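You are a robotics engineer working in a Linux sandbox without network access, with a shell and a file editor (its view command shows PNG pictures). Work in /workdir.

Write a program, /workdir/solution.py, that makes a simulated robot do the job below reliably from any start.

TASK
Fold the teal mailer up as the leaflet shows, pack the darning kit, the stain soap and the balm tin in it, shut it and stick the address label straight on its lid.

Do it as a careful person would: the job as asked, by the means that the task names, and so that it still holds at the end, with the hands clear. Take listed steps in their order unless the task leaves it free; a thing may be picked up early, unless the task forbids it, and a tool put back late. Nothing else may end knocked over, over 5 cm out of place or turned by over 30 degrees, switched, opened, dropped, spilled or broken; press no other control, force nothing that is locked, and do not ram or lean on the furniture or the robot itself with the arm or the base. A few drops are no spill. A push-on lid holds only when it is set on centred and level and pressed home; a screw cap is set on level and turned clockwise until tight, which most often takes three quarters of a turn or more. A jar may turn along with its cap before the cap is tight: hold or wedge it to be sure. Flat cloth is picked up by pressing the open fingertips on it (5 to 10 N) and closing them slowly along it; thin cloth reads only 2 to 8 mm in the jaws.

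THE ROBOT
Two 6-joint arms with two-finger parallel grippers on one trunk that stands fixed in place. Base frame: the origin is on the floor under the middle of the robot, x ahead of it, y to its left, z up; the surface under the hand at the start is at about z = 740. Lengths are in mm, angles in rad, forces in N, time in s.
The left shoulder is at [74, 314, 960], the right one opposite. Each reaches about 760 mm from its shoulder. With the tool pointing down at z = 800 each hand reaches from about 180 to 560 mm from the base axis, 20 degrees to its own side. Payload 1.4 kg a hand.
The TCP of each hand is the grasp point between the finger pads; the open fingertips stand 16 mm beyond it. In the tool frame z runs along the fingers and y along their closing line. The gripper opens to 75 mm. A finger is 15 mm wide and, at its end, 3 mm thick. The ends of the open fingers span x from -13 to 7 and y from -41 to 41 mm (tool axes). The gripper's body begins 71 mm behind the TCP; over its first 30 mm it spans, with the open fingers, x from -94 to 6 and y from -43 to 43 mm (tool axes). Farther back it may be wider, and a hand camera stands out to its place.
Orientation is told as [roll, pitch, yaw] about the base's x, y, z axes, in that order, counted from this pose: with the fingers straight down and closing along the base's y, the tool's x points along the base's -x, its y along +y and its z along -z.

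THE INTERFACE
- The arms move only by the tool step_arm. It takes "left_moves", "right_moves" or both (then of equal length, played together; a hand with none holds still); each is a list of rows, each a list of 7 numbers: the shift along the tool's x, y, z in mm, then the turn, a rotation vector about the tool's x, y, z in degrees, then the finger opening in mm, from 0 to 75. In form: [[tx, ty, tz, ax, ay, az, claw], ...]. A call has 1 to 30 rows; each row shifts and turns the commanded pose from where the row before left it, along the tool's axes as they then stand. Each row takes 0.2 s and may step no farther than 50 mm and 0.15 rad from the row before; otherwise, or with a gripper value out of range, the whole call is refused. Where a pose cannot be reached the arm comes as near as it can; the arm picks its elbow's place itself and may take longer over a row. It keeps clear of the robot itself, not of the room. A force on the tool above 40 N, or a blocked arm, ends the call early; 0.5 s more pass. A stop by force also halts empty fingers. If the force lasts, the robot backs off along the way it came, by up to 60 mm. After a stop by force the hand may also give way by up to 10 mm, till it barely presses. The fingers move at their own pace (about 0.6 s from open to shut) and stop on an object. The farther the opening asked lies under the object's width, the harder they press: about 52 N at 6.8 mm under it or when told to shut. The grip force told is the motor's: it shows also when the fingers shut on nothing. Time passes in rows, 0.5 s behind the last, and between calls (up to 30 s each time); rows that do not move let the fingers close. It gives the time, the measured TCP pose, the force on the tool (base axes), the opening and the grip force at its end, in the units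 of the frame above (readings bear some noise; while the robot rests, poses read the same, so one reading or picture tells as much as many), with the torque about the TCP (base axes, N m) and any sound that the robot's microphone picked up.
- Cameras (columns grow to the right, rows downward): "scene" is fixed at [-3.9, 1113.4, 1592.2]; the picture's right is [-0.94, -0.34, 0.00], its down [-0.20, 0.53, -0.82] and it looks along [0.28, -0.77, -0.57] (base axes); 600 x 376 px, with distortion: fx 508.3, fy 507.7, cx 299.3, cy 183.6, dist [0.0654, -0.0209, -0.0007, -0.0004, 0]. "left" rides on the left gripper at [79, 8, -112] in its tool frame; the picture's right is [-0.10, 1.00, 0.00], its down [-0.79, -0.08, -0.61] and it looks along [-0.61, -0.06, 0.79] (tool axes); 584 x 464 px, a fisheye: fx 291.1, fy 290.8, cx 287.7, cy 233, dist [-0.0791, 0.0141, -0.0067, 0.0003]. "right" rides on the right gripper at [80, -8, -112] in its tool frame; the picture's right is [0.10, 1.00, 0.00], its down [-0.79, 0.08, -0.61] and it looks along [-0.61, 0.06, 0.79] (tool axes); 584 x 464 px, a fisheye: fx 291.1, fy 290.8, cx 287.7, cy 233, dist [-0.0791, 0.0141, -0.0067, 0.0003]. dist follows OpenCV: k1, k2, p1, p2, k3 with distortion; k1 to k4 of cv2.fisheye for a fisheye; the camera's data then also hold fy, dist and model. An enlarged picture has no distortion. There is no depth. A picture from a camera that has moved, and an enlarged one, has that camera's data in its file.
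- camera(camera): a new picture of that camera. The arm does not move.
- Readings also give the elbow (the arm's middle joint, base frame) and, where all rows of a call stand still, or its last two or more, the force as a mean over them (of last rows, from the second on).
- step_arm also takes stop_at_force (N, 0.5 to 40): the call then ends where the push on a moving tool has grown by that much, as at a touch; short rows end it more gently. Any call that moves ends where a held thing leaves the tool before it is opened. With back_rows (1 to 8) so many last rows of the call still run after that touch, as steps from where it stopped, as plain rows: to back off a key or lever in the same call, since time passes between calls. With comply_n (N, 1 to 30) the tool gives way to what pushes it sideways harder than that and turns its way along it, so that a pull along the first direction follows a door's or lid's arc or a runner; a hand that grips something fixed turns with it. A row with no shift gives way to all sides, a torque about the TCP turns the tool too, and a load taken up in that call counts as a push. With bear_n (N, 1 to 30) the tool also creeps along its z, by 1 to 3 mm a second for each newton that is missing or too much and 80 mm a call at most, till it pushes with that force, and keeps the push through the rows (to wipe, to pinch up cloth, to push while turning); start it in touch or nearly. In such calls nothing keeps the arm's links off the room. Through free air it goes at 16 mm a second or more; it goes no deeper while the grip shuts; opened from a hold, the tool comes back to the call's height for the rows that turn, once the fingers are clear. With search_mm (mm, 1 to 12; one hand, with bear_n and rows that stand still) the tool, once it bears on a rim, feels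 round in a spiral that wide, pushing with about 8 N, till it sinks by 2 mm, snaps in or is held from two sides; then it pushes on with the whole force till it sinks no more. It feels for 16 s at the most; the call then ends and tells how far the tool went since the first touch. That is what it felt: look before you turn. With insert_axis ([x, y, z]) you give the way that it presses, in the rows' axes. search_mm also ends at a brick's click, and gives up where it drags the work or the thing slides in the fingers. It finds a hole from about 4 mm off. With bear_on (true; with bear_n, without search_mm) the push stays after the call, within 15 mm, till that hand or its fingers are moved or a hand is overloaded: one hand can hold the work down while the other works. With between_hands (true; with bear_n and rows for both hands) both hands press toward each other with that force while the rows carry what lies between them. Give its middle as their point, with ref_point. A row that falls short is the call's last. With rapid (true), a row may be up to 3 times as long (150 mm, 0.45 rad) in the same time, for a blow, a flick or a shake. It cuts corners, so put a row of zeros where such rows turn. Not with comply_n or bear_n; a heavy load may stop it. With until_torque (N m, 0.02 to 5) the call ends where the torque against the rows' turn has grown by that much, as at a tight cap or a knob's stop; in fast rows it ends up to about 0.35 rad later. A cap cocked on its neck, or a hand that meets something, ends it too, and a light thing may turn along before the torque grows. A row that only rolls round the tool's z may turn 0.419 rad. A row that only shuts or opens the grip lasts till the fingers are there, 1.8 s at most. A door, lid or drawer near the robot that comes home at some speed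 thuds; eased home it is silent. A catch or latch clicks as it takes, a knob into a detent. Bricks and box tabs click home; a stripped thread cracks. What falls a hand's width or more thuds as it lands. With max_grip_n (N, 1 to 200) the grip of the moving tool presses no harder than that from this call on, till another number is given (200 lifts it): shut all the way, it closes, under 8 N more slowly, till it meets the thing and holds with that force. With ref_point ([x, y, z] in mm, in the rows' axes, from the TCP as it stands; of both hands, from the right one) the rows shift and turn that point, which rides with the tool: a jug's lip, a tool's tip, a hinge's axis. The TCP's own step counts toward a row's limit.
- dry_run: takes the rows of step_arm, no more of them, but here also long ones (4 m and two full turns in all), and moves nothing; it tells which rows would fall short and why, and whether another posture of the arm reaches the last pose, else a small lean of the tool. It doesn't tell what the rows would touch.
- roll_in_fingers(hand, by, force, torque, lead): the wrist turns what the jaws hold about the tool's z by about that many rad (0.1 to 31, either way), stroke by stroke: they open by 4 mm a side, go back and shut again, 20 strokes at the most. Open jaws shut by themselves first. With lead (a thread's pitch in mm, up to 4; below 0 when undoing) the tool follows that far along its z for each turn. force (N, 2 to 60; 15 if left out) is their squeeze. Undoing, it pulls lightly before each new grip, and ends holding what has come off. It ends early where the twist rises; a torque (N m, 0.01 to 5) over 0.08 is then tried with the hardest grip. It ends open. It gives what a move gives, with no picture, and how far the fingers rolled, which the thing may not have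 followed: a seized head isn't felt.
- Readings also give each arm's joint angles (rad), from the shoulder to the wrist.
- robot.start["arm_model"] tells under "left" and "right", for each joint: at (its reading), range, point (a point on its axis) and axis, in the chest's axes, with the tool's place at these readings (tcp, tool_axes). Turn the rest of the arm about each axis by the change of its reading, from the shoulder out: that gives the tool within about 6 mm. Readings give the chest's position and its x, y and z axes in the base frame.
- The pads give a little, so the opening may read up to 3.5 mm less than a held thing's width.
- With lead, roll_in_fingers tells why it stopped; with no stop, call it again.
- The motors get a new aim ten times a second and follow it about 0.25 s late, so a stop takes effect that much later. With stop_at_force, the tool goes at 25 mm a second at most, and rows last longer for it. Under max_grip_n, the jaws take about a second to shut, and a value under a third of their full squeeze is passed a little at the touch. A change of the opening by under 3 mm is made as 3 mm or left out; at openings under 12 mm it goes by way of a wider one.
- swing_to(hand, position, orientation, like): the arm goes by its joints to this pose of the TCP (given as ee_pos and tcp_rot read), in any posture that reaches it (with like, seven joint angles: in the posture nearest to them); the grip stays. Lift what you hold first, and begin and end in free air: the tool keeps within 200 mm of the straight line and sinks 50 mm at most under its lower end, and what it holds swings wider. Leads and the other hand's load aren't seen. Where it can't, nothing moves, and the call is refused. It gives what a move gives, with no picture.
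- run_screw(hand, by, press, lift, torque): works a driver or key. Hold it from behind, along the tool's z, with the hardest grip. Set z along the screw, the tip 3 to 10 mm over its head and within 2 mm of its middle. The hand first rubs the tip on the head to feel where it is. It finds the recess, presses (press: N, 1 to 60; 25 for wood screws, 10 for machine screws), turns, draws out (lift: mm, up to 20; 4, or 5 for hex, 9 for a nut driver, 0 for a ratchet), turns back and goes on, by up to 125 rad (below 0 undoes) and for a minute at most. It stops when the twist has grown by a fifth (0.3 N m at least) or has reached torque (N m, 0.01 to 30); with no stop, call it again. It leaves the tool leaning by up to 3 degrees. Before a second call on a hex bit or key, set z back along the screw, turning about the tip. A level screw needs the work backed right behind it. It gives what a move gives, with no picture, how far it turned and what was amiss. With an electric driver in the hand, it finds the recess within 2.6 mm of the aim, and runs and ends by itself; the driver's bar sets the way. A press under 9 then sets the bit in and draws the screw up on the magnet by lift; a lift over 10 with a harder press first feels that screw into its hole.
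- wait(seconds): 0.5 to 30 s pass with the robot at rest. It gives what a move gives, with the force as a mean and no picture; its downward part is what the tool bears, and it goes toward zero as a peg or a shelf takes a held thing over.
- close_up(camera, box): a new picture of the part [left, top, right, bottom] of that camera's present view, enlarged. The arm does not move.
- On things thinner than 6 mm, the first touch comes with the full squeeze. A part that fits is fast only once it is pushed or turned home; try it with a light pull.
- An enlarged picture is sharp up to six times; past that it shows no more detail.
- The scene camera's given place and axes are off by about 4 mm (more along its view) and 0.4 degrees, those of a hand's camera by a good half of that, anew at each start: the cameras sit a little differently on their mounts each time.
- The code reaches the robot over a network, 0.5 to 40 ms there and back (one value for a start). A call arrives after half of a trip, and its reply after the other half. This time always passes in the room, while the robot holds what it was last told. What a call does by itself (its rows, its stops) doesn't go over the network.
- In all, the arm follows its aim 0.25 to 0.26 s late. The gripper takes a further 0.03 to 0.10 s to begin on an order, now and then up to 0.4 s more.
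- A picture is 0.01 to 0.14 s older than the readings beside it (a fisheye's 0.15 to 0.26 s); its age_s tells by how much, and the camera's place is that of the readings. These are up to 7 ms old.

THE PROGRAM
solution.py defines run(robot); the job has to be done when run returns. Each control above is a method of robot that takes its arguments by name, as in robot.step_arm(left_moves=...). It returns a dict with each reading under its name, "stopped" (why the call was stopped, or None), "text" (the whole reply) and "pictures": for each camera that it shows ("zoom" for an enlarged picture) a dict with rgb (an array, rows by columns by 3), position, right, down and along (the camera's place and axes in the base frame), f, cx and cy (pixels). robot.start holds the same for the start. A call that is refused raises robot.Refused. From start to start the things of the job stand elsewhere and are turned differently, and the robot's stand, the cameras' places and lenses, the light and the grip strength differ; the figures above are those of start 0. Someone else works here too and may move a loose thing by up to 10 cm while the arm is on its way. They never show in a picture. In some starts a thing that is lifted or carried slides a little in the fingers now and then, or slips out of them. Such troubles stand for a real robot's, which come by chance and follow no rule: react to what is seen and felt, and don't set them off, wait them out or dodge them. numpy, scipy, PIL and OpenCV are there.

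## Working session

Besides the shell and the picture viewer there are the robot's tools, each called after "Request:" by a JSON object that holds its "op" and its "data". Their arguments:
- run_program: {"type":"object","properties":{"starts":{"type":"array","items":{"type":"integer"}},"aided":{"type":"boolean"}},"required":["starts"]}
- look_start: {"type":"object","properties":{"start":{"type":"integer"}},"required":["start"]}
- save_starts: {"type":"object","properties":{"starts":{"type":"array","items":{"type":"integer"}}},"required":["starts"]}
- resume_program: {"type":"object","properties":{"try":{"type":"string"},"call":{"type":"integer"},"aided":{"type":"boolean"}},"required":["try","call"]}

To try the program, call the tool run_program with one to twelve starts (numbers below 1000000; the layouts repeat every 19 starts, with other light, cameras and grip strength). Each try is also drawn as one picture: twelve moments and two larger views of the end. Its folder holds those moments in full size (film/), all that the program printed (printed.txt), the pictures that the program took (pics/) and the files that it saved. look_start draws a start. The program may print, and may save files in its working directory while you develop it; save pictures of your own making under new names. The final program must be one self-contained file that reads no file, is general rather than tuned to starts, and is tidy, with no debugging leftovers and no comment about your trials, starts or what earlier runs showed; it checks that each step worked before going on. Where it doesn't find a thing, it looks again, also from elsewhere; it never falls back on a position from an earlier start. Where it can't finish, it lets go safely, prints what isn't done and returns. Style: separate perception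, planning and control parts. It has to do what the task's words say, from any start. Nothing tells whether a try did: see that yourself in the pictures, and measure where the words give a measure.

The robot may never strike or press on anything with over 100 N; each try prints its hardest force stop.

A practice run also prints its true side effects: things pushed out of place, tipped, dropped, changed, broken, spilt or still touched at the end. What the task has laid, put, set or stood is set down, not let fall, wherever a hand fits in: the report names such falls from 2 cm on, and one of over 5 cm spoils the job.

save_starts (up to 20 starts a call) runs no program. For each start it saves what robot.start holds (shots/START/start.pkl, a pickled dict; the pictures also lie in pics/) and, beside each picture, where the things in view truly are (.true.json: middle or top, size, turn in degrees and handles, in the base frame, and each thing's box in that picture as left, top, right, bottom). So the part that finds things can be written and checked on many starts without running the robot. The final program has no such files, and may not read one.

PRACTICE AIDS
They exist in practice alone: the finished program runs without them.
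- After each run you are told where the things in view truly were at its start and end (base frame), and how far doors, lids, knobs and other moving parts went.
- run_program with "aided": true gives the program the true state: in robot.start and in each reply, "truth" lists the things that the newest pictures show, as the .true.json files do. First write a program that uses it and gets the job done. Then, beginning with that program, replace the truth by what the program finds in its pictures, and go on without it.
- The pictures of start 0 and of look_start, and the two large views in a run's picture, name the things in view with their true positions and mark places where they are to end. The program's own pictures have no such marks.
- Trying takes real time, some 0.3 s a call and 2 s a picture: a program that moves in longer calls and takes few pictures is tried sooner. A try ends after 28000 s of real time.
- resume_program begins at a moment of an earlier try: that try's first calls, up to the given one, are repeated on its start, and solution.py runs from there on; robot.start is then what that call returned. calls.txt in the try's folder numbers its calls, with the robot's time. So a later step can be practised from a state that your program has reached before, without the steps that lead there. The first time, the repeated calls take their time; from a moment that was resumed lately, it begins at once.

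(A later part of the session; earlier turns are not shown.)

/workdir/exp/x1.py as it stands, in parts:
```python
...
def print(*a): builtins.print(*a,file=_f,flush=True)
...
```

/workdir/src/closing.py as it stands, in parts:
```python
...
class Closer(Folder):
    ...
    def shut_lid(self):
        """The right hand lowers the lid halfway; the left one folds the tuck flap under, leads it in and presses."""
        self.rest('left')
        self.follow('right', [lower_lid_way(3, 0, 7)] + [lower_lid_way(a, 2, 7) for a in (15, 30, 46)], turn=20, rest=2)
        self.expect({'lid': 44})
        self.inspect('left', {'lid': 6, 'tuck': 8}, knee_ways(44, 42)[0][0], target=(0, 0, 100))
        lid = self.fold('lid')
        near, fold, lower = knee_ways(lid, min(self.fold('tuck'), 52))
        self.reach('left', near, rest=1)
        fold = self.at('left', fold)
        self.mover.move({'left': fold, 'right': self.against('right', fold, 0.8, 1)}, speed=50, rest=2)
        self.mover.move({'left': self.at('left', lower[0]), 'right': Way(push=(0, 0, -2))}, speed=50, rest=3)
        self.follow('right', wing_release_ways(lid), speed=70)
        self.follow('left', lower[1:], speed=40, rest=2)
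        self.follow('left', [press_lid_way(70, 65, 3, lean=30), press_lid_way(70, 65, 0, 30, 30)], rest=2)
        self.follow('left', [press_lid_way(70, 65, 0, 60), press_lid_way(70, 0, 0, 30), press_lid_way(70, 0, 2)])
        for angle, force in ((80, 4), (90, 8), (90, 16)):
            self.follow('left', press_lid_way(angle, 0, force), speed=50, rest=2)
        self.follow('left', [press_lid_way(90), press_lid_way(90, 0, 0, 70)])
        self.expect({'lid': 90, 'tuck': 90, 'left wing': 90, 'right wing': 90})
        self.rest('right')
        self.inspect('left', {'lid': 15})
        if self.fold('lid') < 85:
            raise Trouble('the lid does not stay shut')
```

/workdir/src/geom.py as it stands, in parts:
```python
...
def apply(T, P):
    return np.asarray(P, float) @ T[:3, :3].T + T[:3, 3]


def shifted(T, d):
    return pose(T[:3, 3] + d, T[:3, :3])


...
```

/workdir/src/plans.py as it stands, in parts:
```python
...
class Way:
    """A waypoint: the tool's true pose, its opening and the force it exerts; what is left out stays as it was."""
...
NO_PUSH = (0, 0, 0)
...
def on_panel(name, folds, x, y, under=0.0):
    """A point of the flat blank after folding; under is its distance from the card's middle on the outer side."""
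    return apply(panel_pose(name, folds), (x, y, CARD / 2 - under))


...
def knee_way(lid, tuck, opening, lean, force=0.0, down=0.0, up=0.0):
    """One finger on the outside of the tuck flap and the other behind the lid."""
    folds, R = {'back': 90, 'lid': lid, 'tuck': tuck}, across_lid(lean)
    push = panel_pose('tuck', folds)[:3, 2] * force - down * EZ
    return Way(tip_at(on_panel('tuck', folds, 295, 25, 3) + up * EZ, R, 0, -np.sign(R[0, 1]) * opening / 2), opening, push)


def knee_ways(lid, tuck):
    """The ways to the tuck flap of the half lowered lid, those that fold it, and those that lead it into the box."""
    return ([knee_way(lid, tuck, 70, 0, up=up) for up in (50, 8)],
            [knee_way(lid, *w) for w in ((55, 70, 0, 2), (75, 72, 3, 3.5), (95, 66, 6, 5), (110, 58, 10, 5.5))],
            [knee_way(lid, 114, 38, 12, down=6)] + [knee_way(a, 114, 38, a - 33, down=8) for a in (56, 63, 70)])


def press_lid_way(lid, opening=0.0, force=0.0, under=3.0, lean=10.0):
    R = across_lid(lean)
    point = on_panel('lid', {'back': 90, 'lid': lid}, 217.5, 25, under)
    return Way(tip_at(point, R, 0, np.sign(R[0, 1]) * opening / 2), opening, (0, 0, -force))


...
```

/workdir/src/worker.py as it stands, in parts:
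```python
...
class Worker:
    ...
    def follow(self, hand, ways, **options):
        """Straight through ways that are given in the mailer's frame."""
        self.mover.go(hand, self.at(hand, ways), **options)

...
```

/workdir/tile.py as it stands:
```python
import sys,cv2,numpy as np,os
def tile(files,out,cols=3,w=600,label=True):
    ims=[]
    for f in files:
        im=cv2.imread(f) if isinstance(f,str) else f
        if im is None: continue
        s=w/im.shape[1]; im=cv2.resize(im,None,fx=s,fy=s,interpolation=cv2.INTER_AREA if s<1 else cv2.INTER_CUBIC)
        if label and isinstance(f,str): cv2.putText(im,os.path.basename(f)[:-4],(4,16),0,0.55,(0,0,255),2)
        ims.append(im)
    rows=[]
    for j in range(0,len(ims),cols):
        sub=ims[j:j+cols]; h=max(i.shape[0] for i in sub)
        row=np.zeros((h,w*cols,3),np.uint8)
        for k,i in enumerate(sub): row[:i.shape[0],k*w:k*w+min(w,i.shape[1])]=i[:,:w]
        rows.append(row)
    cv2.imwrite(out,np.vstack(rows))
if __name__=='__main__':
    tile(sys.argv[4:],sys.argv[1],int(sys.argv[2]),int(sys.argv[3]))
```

```bash
cd /workdir; cat src/things.py; cat src/room.py
```

```text
import cv2
import numpy as np
from scipy.optimize import least_squares
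from geom import *
from camera import *
from mailer import *
from outline import *

ITEMS = {'darning kit': (75, 48, 17), 'balm tin': (50, 50, 17), 'stain soap': (70, 40, 17)}
LABEL = (90, 60, 0)
FEEDER = (118, 120, 75)
FEEDER_BEHIND_LABEL = 38.0


def colour_mask(view, table, name):
    red, blue, bright = view.hues(table)
    return {'darning kit': (red > 0.13) & (blue > 0.09) & (bright > 0.4),
            'stain soap': (blue < -0.33) & (red < 0.2) & (bright > 0.4),
            'balm tin': (red > 0.13) & (blue < -0.05) & (blue > -3.2 * red) & (bright < 0.72),
            'label': (np.abs(red + 0.04) < 0.12) & (blue > 0.06) & (bright > 0.7),
            'feeder': (bright < 0.45) & (blue > 0.15) & (view.teal < TEAL),
            'table': (np.abs(red) < 0.06) & (np.abs(blue) < 0.09) & (bright > 0.45)}[name]


class TopView:
    """The working area seen from above, as a grid; rows run along x and columns along y."""
    CELL = 4.0
    X, Y = np.arange(40, 960, CELL), np.arange(-800, 800, CELL)

    def __init__(self, views, masks, z=0.0):
        """Each cell gets the mean of the masks, which run from -1 to 1, over the views that see it."""
        P = np.stack([*np.meshgrid(self.X, self.Y, indexing='ij'), np.full((len(self.X), len(self.Y)), TABLE + z)], -1)
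        total, seen = np.zeros(P.shape[:2], np.float32), np.zeros(P.shape[:2], np.float32)
        for view, mask in zip(views, masks):
            uv = view.project(P)
            sees = view.sees(uv) & (unit(P - view.pose[:3, 3])[..., 2] < -0.35)
            total, seen = total + sees * sample(np.float32(mask), uv), seen + sees
        self.map, self.seen = np.float32(total / np.maximum(seen, 1)), seen > 0

    def match(self, shapes, yaws, band):
        """Where polygons with weights, and a band of the opposite round them, fit best: pose and score up to 1."""
        r = int((max(np.linalg.norm(outline, axis=1).max() for outline, _ in shapes) + band) / self.CELL) + 2
        padded, best = cv2.copyMakeBorder(self.map, r, r, r, r, cv2.BORDER_CONSTANT, value=0), (-np.inf, None)
        for yaw in yaws:
            template = np.zeros((2 * r + 1, 2 * r + 1), np.float32)
            for outline, weight in shapes:
                corners = np.asarray(outline)[:, :2] @ rot(EZ, yaw)[:2, :2].T / self.CELL + r
                cv2.fillPoly(template, [np.int32(corners[:, ::-1] * 8)], weight, shift=3)
            ring = (cv2.distanceTransform(np.uint8(template == 0), cv2.DIST_L2, 3) < band / self.CELL) & (template == 0)
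            inner, outer = template > 0, (template < 0) | ring
            template = np.float32(inner / inner.sum() - outer / outer.sum()) / 2
            _, score, _, (column, row) = cv2.minMaxLoc(cv2.matchTemplate(padded, template, cv2.TM_CCORR))
            if score > best[0]:
                best = score, lying(self.X[row], self.Y[column], yaw)
        return best[1], best[0]


def rectangle(size, x=0.0):
    return np.array([(x + a * size[0] / 2, b * size[1] / 2, 0) for a, b in ((1, 1), (-1, 1), (-1, -1), (1, -1))])


def corners_of(name):
    """The corners of an item's solid shape, or of the label, about the middle of its underside."""
    size = ITEMS.get(name, LABEL)
    rim = [rot(EZ, a) @ EX * size[0] / 2 for a in range(0, 360, 10)] if name == 'balm tin' else rectangle(size)
    return np.vstack([rim, np.array(rim) + (0, 0, size[2])])


def rough_blank(views):
    masks = [np.where(v.teal > TEAL, 1, np.where(v.red > 90, -1, 0)) for v in views]
    shapes = [(outline + (-90, 0, 0), 1) for _, _, _, outline in PANELS.values()]
    T, score = TopView(views, masks).match(shapes, range(-180, 180, 4), 30)
    return T @ pose((-90, 0, 0)) if score > 0.45 else None


def table_colour(view, blank):
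    """The colour of the bare table round the blank."""
    ring = [(90 + x, y, 0) for x in range(-160, 200, 20) for y in (-275, -260, 260, 275)]
    ring += [(x, s * y, 0) for x in range(140, 320, 15) for y in (170, 190, 210, 230) for s in (1, -1)]
    uv = view.project(apply(blank, ring))
    colours = sample(view.rgb.astype(np.float32), uv)[view.sees(uv)]
    return np.median(colours, 0) if len(colours) > 10 else None


def rough_item(views, name):
    masks = [2.0 * colour_mask(v, v.table, name) - 1 for v in views]
    shape = corners_of(name)
    T, score = TopView(views, masks, 12).match([(shape[:len(shape) // 2], 1)], range(0, 180, 15), 16)
    return T if score > 0.4 else None


def rough_label(views):
    masks = [2.0 * colour_mask(v, v.table, 'feeder') - 1 for v in views]
    shapes = [(rectangle(FEEDER, FEEDER_BEHIND_LABEL), 1), (rectangle(LABEL), -1)]
    T, score = TopView(views, masks, FEEDER[2]).match(shapes, range(-180, 180, 6), 16)
    return shifted(T, (0, 0, FEEDER[2])) if score > 0.35 else None


def blob_near(view, name, T, reach):
    """The rim of the patch of a thing's colour that lies nearest to T, among those that are wholly in view."""
    mask = np.uint8(colour_mask(view, view.table, name))
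    centre = view.project(T[:3, 3])
    scale = view.f[0] / np.linalg.norm(T[:3, 3] - view.pose[:3, 3])
    mask = cv2.morphologyEx(mask, cv2.MORPH_CLOSE, np.ones((int(3 * scale) * 2 + 1,) * 2, np.uint8))
    mask = cv2.morphologyEx(mask, cv2.MORPH_OPEN, np.ones((3, 3), np.uint8))
    expected = cv2.contourArea(cv2.convexHull(np.float32(view.project(apply(T, corners_of(name))))))
    hulls = [cv2.convexHull(c)[:, 0].astype(float) for c in cv2.findContours(mask, cv2.RETR_EXTERNAL, cv2.CHAIN_APPROX_NONE)[0]]
    hulls = [h for h in hulls if 0.45 < cv2.contourArea(np.float32(h)) / expected < 2.0
             and np.linalg.norm(h.mean(0) - centre) < reach * scale and view.sees(h).all()]
    if not hulls:
        return None
    hull = min(hulls, key=lambda h: np.linalg.norm(h.mean(0) - centre))
    return hull + 0.4 * unit(hull - hull.mean(0))


def fit_solid(views, name, T, reach=130.0, free=(1, 1, 0, 0, 0, 1)):
    """The pose near T at which a thing's shape covers its patches best, and the misfit (mm); None if unseen.

    free tells which of the shifts and turns, along T's axes, may change.
    """
    patches = [(v, hull) for v in views for hull in [blob_near(v, name, T, reach)] if hull is not None]
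    if not patches:
        return None, np.inf
    ways = np.array([(cosd(a), sind(a)) for a in range(0, 360, 10)])
    corners, free = corners_of(name), np.array(free, bool)

    def placed(x):
        change = np.zeros(6)
        change[free] = x
        return T @ pose(change[:3], exp_rot(np.radians(change[3:])))

    def errors(x):
        P, out = apply(placed(x), corners), []
        for view, hull in patches:
            scale = view.f[0] / np.linalg.norm(P.mean(0) - view.pose[:3, 3])
            out.append(((view.project(P) @ ways.T).max(0) - (hull @ ways.T).max(0)) / scale)
        return np.r_[np.concatenate(out), 1e-3 * x]

    starts = [np.r_[np.zeros(5), yaw][free] for yaw in ((0,) if name in ('label', 'balm tin') else (0, 60, -60))]
    best = min((least_squares(errors, x, loss='soft_l1') for x in starts), key=lambda s: s.cost)
    return placed(best.x), float(np.sqrt(np.mean(best.fun ** 2)))


def bare_table(views):
    """A top view's map of where there is nothing but the table or the blank on it."""
    top = TopView(views, [2.0 * (colour_mask(v, v.table, 'table') | (v.teal > TEAL)) - 1 for v in views])
    return cv2.morphologyEx(np.uint8((top.map > 0) & top.seen), cv2.MORPH_CLOSE, np.ones((7, 7), np.uint8))


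def is_bare(table, points):
    cells = np.int32(np.round((points[:, :2] - (TopView.X[0], TopView.Y[0])) / TopView.CELL))
    return ((cells >= 0) & (cells < table.shape)).all() and table[cells[:, 0], cells[:, 1]].all()


def leaflet_foot(table, blank):
    """How far ahead the table is bare behind the blank, where the leaflet stands."""
    X, end = TopView.X, apply(blank, [(316, 67, 0), (316, -67, 0)])
    ahead = X > end[:, 0].max() + 10
    taken = table[ahead][:, np.abs(TopView.Y - end[:, 1].mean()) < 150] == 0
    return np.percentile(np.where(taken.any(0), X[ahead][taken.argmax(0)], X[-1]), 35)
import numpy as np
from geom import *
from mailer import *
from body import *
from things import *


def item_block(name, T):
    return T @ pose((0, 0, ITEMS[name][2] / 2)), np.array(ITEMS[name]) / 2


class Room:
    """What is known of the things on the table."""

    def __init__(self):
        self.mailer = self.label = self.feeder = None
        self.items = {}
        self.table = self.near = self.far = None

    def fixed(self):
        """Blocks round what must not be touched. Until the feeder is found, it may be anywhere."""
        leaflet = [(pose((self.far, 0, TABLE), rot(EY, 30)) @ pose((100, 0, 130)), vec(100, 900, 170))]
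        if self.feeder is None:
            return leaflet + [(lying(500, 0, 0, 50), vec(500, 900, 50))]
        return leaflet + [(self.feeder @ pose((0, 0, FEEDER[2] / 2)), np.array(FEEDER) / 2 + 1)] + (
            [] if self.label is None else [(self.label, np.array(LABEL) / 2 + 1)])

    def loose(self, but=None):
        return [item_block(name, T) for name, T in self.items.items() if name != but]

    def distance(self, name, balls):
        return clear_of_blocks(balls[None], [item_block(name, self.items[name])])[0]

    def blocks(self):
        return self.fixed() + self.loose() + self.mailer.blocks()


def looking(eye, target, side):
    """The tool's pose that puts its camera at eye, on the given side, with the target clear of the fingers."""
    R = tool_axes(target - eye, side) @ rot(EY, 15)
    return pose(eye - R @ vec(79, 0, -112), R)


def vantage_points(router, target, distances, slopes, count=260, seed=0):
    """Free postures from which the hand's camera sees the target: (motor angles, eye, clearance)."""
    random, found = np.random.default_rng(seed), []
    for _ in range(count):
        slope, around = random.uniform(*slopes), random.uniform(60, 300)
        eye = target + random.uniform(*distances) * vec(cosd(slope) * cosd(around), cosd(slope) * sind(around), sind(slope))
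        turn = random.uniform(70, 290)
        q = router.arm.posture(looking(eye, target, vec(cosd(turn), sind(turn), 0.3)))
        if q is not None and router.arm.chain.margin(q) > 0.2:
            line = np.c_[np.linspace(eye, target, 8)[:-2], np.linspace(10, 45, 6)]
            if clear_of_balls(line[None], router.others)[0] > 0:
                found.append((q, eye))
    if not found:
        return []
    room = router.clearance(np.array([q for q, _ in found]))
    return [(q, eye) for (q, eye), r in zip(found, room) if r > 30]


def most_varied(postures, count):
    """Postures that differ as much as can be, in an order that keeps the ways short."""
    weights, chosen = vec(1.5, 1, 1, 1.5, 1.5, 1), [postures[0]]
    while len(chosen) < min(count, len(postures)):
        chosen.append(max(postures, key=lambda q: min(np.linalg.norm((q - c) * weights) for c in chosen)))
    ordered = [chosen.pop(0)]
    while chosen:
        ordered.append(chosen.pop(int(np.argmin([np.linalg.norm(q - ordered[-1]) for q in chosen]))))
    return ordered
```

```bash
cd /workdir && cat runs/078*/log.txt | cut -c1-260 | tail -40; ls runs/078*/pics | tail -30; cat exp/sm.py | head -80
```

```text
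low tip [ -5.8 -54.2 128.9] err [-6.1  3.5  3.2] F [ 1.8 -0.4  5.3] w5.8 | [394.0, 27.0, 743.0] -4 t1 F=89.5 L=42.9 T=41.8 lw=102.6 rbe=89.6 rfe=89.6 ri=91.4 ro=89.6 rt=88 rw=172
tuck tip [-20.7  25.6 142. ] err [ 1.   0.6 -1.2] F [ 0.5 -0.4  3. ] w70.0 | [395.0, 26.0, 743.0] -4 t1 L=44.2 T=78.7 lt=92.8 lw=102.6 rbe=89.6 rfe=89.6 ri=91.4 ro=89.6 rt=88 rw=172
     tip [  1.4 -64.8 128.5] err [-5.7  3.5  2.9] F [0.5 0.1 3.7] w5.9 | [395.0, 26.0, 743.0] -4 t1 L=44.2 T=78.7 lt=92.8 lw=102.6 rbe=89.6 rfe=89.6 ri=91.4 ro=89.6 rt=88 rw=172
tuck tip [ -8.3  25.7 131.2] err [4.3 0.7 2.7] F [-2.3 -0.5  3.8] w58.7 | [395.0, 26.0, 743.0] -4 t1 L=44.8 T=114.7 lt=92.8 lw=102.6 rbe=89.6 rfe=89.6 ri=91.4 ro=89.6 rt=88 rw=172
     tip [ -0.9 -65.  127. ] err [-7.9  3.4  1.4] F [4.2 0.5 3.7] w6.0 | [395.0, 26.0, 743.0] -4 t1 L=44.8 T=114.7 lt=92.8 lw=102.6 rbe=89.6 rfe=89.6 ri=91.4 ro=89.6 rt=88 rw=172
knee tip [-16.9  25.5 127.7] err [1.5 0.6 1.2] F [ 1.3 -0.5  7.5] w43.0 | [398.0, 26.0, 744.0] -4 t1 L=45.2 T=114.7 lt=92.8 lw=102.6 rbe=89.6 rfe=89.6 ri=91.4 ro=89.6 rt=88 rw=172
10.1
== knee t=460.7 [398.0, 26.0, 744.0] -4 t1 L=45.2 T=114.7 lt=92.8 lw=102.6 rbe=89.6 rfe=89.6 ri=91.4 ro=89.6 rt=88 rw=172
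   RESUME stopped in row 3 (left hand): the held thing left the tool; the commanded pose is now the measured one
== released t=464.8 [401.0, 30.0, 741.0] -4 t0 B=91.1 F=89.5 L=47.3 T=111 li=86.5 lo=89.6 lt=92.8 lw=102.5 rt=88 rw=103.3
     tip [-17.7  26.8 127.2] err [0.8 1.8 0.7] F [-0.5  0.3  1.6] w41.4 | [401.0, 30.0, 741.0] -4 t0 B=91.1 F=89.5 L=47.3 T=111 li=86.5 lo=89.6 lt=92.8 lw=102.5 rt=88 rw=103.3
lower tip [-31.6  27.7 103.7] err [-3.   2.6 -3.9] F [ 0.8 -1.   3.2] w41.8 | [401.0, 30.0, 741.0] -4 t0 B=91.1 F=89.5 L=63.2 T=105 li=86.5 lo=89.6 lt=92.8 lw=102.5 rt=88 rw=103.3
lower tip [-36.   28.   88.5] err [-3.3  2.9 -7.4] F [ 1.  -0.7  2.2] w41.8 | [401.0, 30.0, 741.0] -4 t0 B=91.1 F=89.5 L=72.6 T=102.2 li=86.5 lo=89.6 lt=92.8 lw=102.5 rt=88 rw=103.3
lower tip [-34.3  26.2  84.7] err [0.6 1.2 0.5] F [-2.2  1.3  8.7] w40.8 | [405.0, 28.0, 741.0] -4 t0 B=90.4 F=90.7 L=75.6 T=101.1 li=86.7 lo=89.6 lt=92.7 lw=102.5 rt=87.9 rw=103.2
== in t=468.9 [405.0, 28.0, 741.0] -4 t0 B=90.4 F=90.7 L=75.6 T=101.1 li=86.7 lo=89.6 lt=92.7 lw=102.5 rt=87.9 rw=103.2
open tip [-20.5  17.2 127.9] err [12.6 -7.3 16.2] F [-0.6 -0.2 -1.9] w65.2 | [403.0, 27.0, 741.0] -3 t0 F=89.9 L=75.4 T=100.7 li=86.7 lo=89.6 lt=92.7 lw=102.5 rfe=89.6 rt=87.9 rw=103.2
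[]
[]
press tip [-11.1  23.1  98. ] err [ 7.8 -1.7 10.2] F [ 0.8 -0.1  0.8] w0.0 | [403.0, 27.0, 741.0] -3 t0 B=90.4 F=89.9 L=75.4 T=100.7 li=86.7 lo=89.6 lt=92.7 lw=102.5 rt=87.9 rw=103.2
[]
press tip [-14.9  23.6  79.2] err [ 5.9 -1.3  6.1] F [ 0.7 -0.3  3. ] w0.0 | [403.0, 27.0, 741.0] -3 t0 B=90.4 F=89.9 L=85.7 T=93.7 li=86.7 lo=89.6 lt=92.7 lw=102.5 rt=87.9 rw=103.2
[]
press tip [-19.3  27.   69.4] err [ 1.9  1.8 -3.5] F [ 0.  -0.3  6.6] w0.0 | [400.0, 30.0, 741.0] -3 t0 B=90.7 F=89.7 L=91.4 T=88.2 li=86.7 lo=89.6 lt=92.7 lw=102.5 rt=87.9 rw=103.2
== shut t=491.1 [400.0, 30.0, 741.0] -3 t0 li=86.7 lo=89.6 lt=92.7 lw=102.5 rbe=89.6 rfe=89.6 ri=91.5 ro=89.6 rt=87.9 rw=103.2
254_zoom.json
254_zoom.png
261_zoom.json
261_zoom.png
264_zoom.json
264_zoom.png
266_zoom.json
266_zoom.png
268_zoom.json
268_zoom.png
270_zoom.json
270_zoom.png
272_zoom.json
272_zoom.png
275_zoom.json
275_zoom.png
277_zoom.json
277_zoom.png
279_zoom.json
279_zoom.png
283_zoom.json
283_zoom.png
from sl import *
from camera import View
def lgrip(E,p,psi,cam,d=12,w=0,z=0,out=0,low=0):
    """E: frame at the label's held end, x along the label; tips d into it"""
    R=rot(EY,p)@rot(EZ,psi)@tool_axes((1,0,0),(0,cam,0))
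    T=tipat(E,(d,0,z),R); return Way(T@pose((0,low*np.sign(T[2,1]),-out)),w)
def lab(x):
    return [(t['centre'],t['yaw']+90,t['tilt'],t['foot_top_z']) for t in x.truth if t['name']=='address label']
def zoom(x,P,r=120):
    st=pickle.load(open('/workdir/shots/%d/start.pkl'%x.n,'rb')); v=View(st['pictures']['scene'])
    u=v.project(np.array(P,float)); s=r*v.f[0]/np.linalg.norm(P-v.pose[:3,3])
    x.pic('scene',[max(u[0]-s,0),min(max(u[1]-s*.8,0),v.height-40),min(u[0]+s,v.width),min(u[1]+s*.8,v.height)])
def q_pick(x,E,p=50,psi=-15,cam=-1):
    h='right'
    def g(**k): return lgrip(E,p,psi,cam,**k)
    x.go(h,Way(opening=24)); to(x,right=g(z=70,out=40).T); x.go(h,[g(w=24,d=-15,z=0),g(w=24,z=0)],rest=3,speed=60); x.say('in',h,E); x.pic(h)
    x.go(h,g(z=1),rest=5); x.say('pinch',h,E); x.pic(h); print(lab(x))
    for d,z in ((14,15),(20,40),(10,90)):
        x.go(h,g(d=d,z=z),rest=3,speed=50); x.say('lift',h,E); x.pic(h); print(lab(x))
    mark(x,'picked')
def q_place(x,p=30,psi=-15,cam=-1):
    h='right'; M=pose((400,30,740),rot(EZ,-3)); E=M@pose((-43,0,69))
    def g(**k): return lgrip(E,p,psi,cam,**k)
    x.go(h,g(z=90,d=25),rest=3); x.pic(h); zoom(x,E[:3,3]+(30,0,50)); print(lab(x))
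    for z in (50,40,25,12,5):
        x.go(h,g(z=z,d=90-np.sqrt(78**2-min(z,45)**2)),rest=3,speed=40); x.say('down',h,E); x.pic(h); print(lab(x))
    mark(x,'laid'); R=rot(EY,0)@rot(EX,-35)@tool_axes((0,0,-1),(0,1,0))
    def f(X,z,F=0): return Way(tipat(E,(X,0,z),R),0,(0,0,-F))
    x.go('left',[f(70,50),f(70,2),f(70,0,4)],rest=2); x.say('press','left',E); zoom(x,E[:3,3]+(30,0,0))
    x.go(h,g(z=7,w=10),rest=3); x.pic(h); x.go(h,g(z=7,w=10,d=-25),rest=3,speed=40); x.say('out',h,E); x.pic(h); print(lab(x))
    x.go(h,[g(z=30,w=10,d=-25),shifted(g(z=50,w=10,d=-10).T,(0,-170,0))],rest=3); x.pic(h); print(lab(x))
    x.go('left',[f(5,0,4),f(5,0),f(5,60),shifted(f(5,60).T,(0,150,0))],rest=2,speed=60); x.pic(h); zoom(x,E[:3,3]+(30,0,0)); print(lab(x)); mark(x,'stuck')
```

```bash
cd /workdir && python3 tile.py v/a.png 4 380 runs/078*/pics/254_zoom.png runs/078*/pics/261_zoom.png runs/078*/pics/264_zoom.png runs/078*/pics/266_zoom.png runs/078*/pics/268_zoom.png runs/078*/pics/270_zoom.png runs/078*/pics/272_zoom.png runs/078*/pics/283_zoom.png
```

```text
(no output)
```

View /workdir/v/a.png

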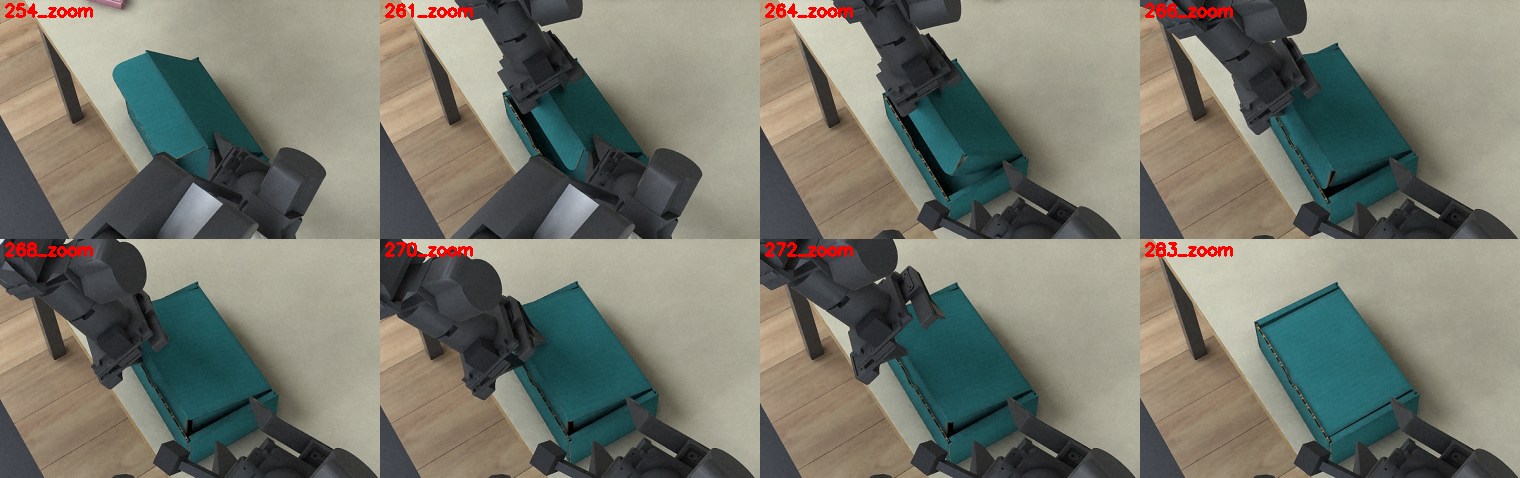

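```bash
cd /workdir && python3 - <<'E'
import re
p='src/plans.py'; s=open(p).read()
old=s[s.index('def knee_ways'):s.index('def press_lid_way')]
new='''def knee_grip_way(lid, tuck=114.0, down=4.0, along=62.0):
    """The jaws across the corner between the tuck flap and the lid, with the rear finger so far along the lid."""
    folds = {'back': 90, 'lid': lid, 'tuck': tuck}
    span = on_panel('tuck', folds, 295, 0, 3) - on_panel('lid', folds, 132.5 + along, 0, 3)
    return knee_way(lid, tuck, np.linalg.norm(span), -np.degrees(np.arctan2(span[2], -span[0])), down=down)


def knee_ways(lid, tuck):
    """The ways to the tuck flap of the half lowered lid, those that fold it, and those that lead it into the box."""
    return ([knee_way(lid, tuck, 72, 0, up=up) for up in (50, 8)],
            [knee_way(lid, *w) for w in ((55, 72, 0, 2), (75, 75, 0, 3.5), (95, 75, -2, 5), (110, 72, -5, 5.5))],
            [knee_grip_way(a) for a in (lid, 52, 58, 64, 72)])


'''
open(p,'w').write(s.replace(old,new))
p='src/closing.py'; s=open(p).read()
s=s.replace("""        self.follow('left', lower[1:], speed=40, rest=2)
        self.follow('left', [press_lid_way(70, 65, 3, lean=30), press_lid_way(70, 65, 0, 30, 30)], rest=2)
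        self.follow('left', [press_lid_way(70, 65, 0, 60), press_lid_way(70, 0, 0, 30), press_lid_way(70, 0, 2)])
""","""        self.follow('left', lower[0], rest=1)
        for way in lower[1:]:
            self.follow('left', way, speed=40, rest=2)
        self.follow('left', [Way(opening=75, push=NO_PUSH), Way(shifted(lower[-1].T, (-6, 0, 55)))], rest=2)
        self.follow('left', [press_lid_way(70, 0, 0, 30), press_lid_way(70, 0, 2)])
""")
open(p,'w').write(s)
E
cd src && python3 -c "
from stages import *
for a in (44,52,58,64,72):
    w=knee_grip_way(a); print(a, w.opening, np.round(apply(w.T,(0,0,16))), np.round(w.T[:3,2],2))
" && cd .. && python3 build.py dev
```

```text
44 62.19191119475453 [ -8.  25. 119.] [-0.08 -0.37 -0.92]
52 62.19191119475451 [-14.  25. 109.] [ 0.05 -0.37 -0.93]
58 62.191911194754496 [-18.  25. 101.] [ 0.14 -0.37 -0.92]
64 62.19191119475445 [-20.  25.  92.] [ 0.24 -0.37 -0.9 ]
72 62.19191119475456 [-23.  25.  80.] [ 0.36 -0.37 -0.85]
2367 lines
```

Request:
{"op": "resume_program", "data": {"try": "093_start9", "call": 304, "aided": true}}

```text
start 9: the program ran to its end; ended at 738 s after 26 calls; force stops 0; side effects: cp kit broken; picture: runs/095_start9/film.png
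truly, at the start (base frame, mm): teal mailer middle [436.0, 37.0, 741.0], turned -104.0 degrees; darning kit middle [434.0, 381.0, 748.0], turned -53.0 degrees; teal mailer inside top [440.0, 36.0, 743.0], turned -104.0 degrees; stain soap middle [655.0, 276.0, 748.0], turned -172.0 degrees; balm tin middle [629.0, 367.0, 748.0], turned 85.0 degrees; address label middle [432.0, -355.0, 815.0], turned -90.0 degrees; teal mailer left front ear middle [373.0, 185.0, 741.0], turned to -0.0 degrees (shut 90.0, open 0.0); label feeder middle [470.0, -354.0, 777.0], turned -90.0 degrees; teal mailer left wall top middle [478.0, 207.0, 741.0], turned to 0.0 degrees (shut 90.0, open 0.0); teal mailer left inner wall middle [486.0, 243.0, 741.0], turned to 0.0 degrees (shut 90.0, open 0.0); teal mailer left outer wall middle [469.0, 171.0, 741.0], turned to 0.0 degrees (shut 90.0, open 0.0); teal mailer front wall middle [341.0, 60.0, 741.0], turned to 0.0 degrees (shut 90.0, open 0.0); teal mailer right inner wall middle [385.0, -168.0, 741.0], turned to 0.0 degrees (shut 90.0, open 0.0); teal mailer left back ear middle [560.0, 139.0, 741.0], turned to 0.0 degrees (shut 90.0, open 0.0); teal mailer right wall top middle [394.0, -133.0, 741.0], turned to 0.0 degrees (shut 90.0, open 0.0); teal mailer right front ear middle [311.0, -65.0, 741.0], turned to -0.0 degrees (shut 90.0, open 0.0)
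truly, at the end (base frame, mm): teal mailer middle [420.0, 34.0, 741.0], turned -99.0 degrees; address label middle [432.0, -355.0, 815.0], turned -90.0 degrees; teal mailer left wall top middle [436.0, 133.0, 810.0], turned to 83.9 degrees (shut 90.0, open 0.0); teal mailer lid middle [420.0, 34.0, 810.0], turned to 89.3 degrees (shut 90.0, open 0.0); teal mailer left front ear middle [401.0, 138.0, 774.0], turned to 89.6 degrees (shut 90.0, open 0.0); teal mailer left lid wing middle [434.0, 119.0, 785.0], turned to 102.5 degrees (shut 90.0, open 0.0); teal mailer tuck flap middle [359.0, 44.0, 779.0], turned to 90.4 degrees (shut 90.0, open 0.0); teal mailer front wall middle [356.0, 44.0, 775.0], turned to 89.6 degrees (shut 90.0, open 0.0); teal mailer left inner wall middle [435.0, 129.0, 777.0], turned to 95.5 degrees (shut 90.0, open 0.0); teal mailer left outer wall middle [437.0, 136.0, 776.0], turned to 89.6 degrees (shut 90.0, open 0.0); teal mailer right wall top middle [404.0, -65.0, 810.0], turned to 89.1 degrees (shut 90.0, open 0.0); teal mailer back wall middle [482.0, 24.0, 776.0], turned to 90.7 degrees (shut 90.0, open 0.0); teal mailer right lid wing middle [406.0, -51.0, 785.0], turned to 103.2 degrees (shut 90.0, open 0.0); teal mailer right inner wall middle [404.0, -61.0, 776.0], turned to 90.3 degrees (shut 90.0, open 0.0); teal mailer right outer wall middle [403.0, -68.0, 776.0], turned to 89.6 degrees (shut 90.0, open 0.0); label feeder middle [470.0, -354.0, 777.0], turned -90.0 degrees
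truly, parts that move: teal mailer left front ear turns from 90 (shut) to 0 (open) degrees: -0 at the start, -0 to 89.6 on the way, 89.6 at the end; teal mailer left wall top turns from 90 (shut) to 0 (open) degrees: 0 at the start, 0 to 83.9 on the way, 83.9 at the end; teal mailer left inner wall turns from 90 (shut) to 0 (open) degrees: 0 at the start, 0 to 95.5 on the way, 95.5 at the end; teal mailer left outer wall turns from 90 (shut) to 0 (open) degrees: 0 at the start, 0 to 89.6 on the way, 89.6 at the end; teal mailer front wall turns from 90 (shut) to 0 (open) degrees: 0 at the start, 0 to 89.6 on the way, 89.6 at the end; teal mailer right inner wall turns from 90 (shut) to 0 (open) degrees: 0 at the start, 0 to 90.3 on the way, 90.3 at the end; teal mailer left back ear turns from 90 (shut) to 0 (open) degrees: 0 at the start, 0 to 0 on the way, 0 at the end; teal mailer right wall top turns from 90 (shut) to 0 (open) degrees: 0 at the start, 0 to 89.2 on the way, 89.1 at the end
```

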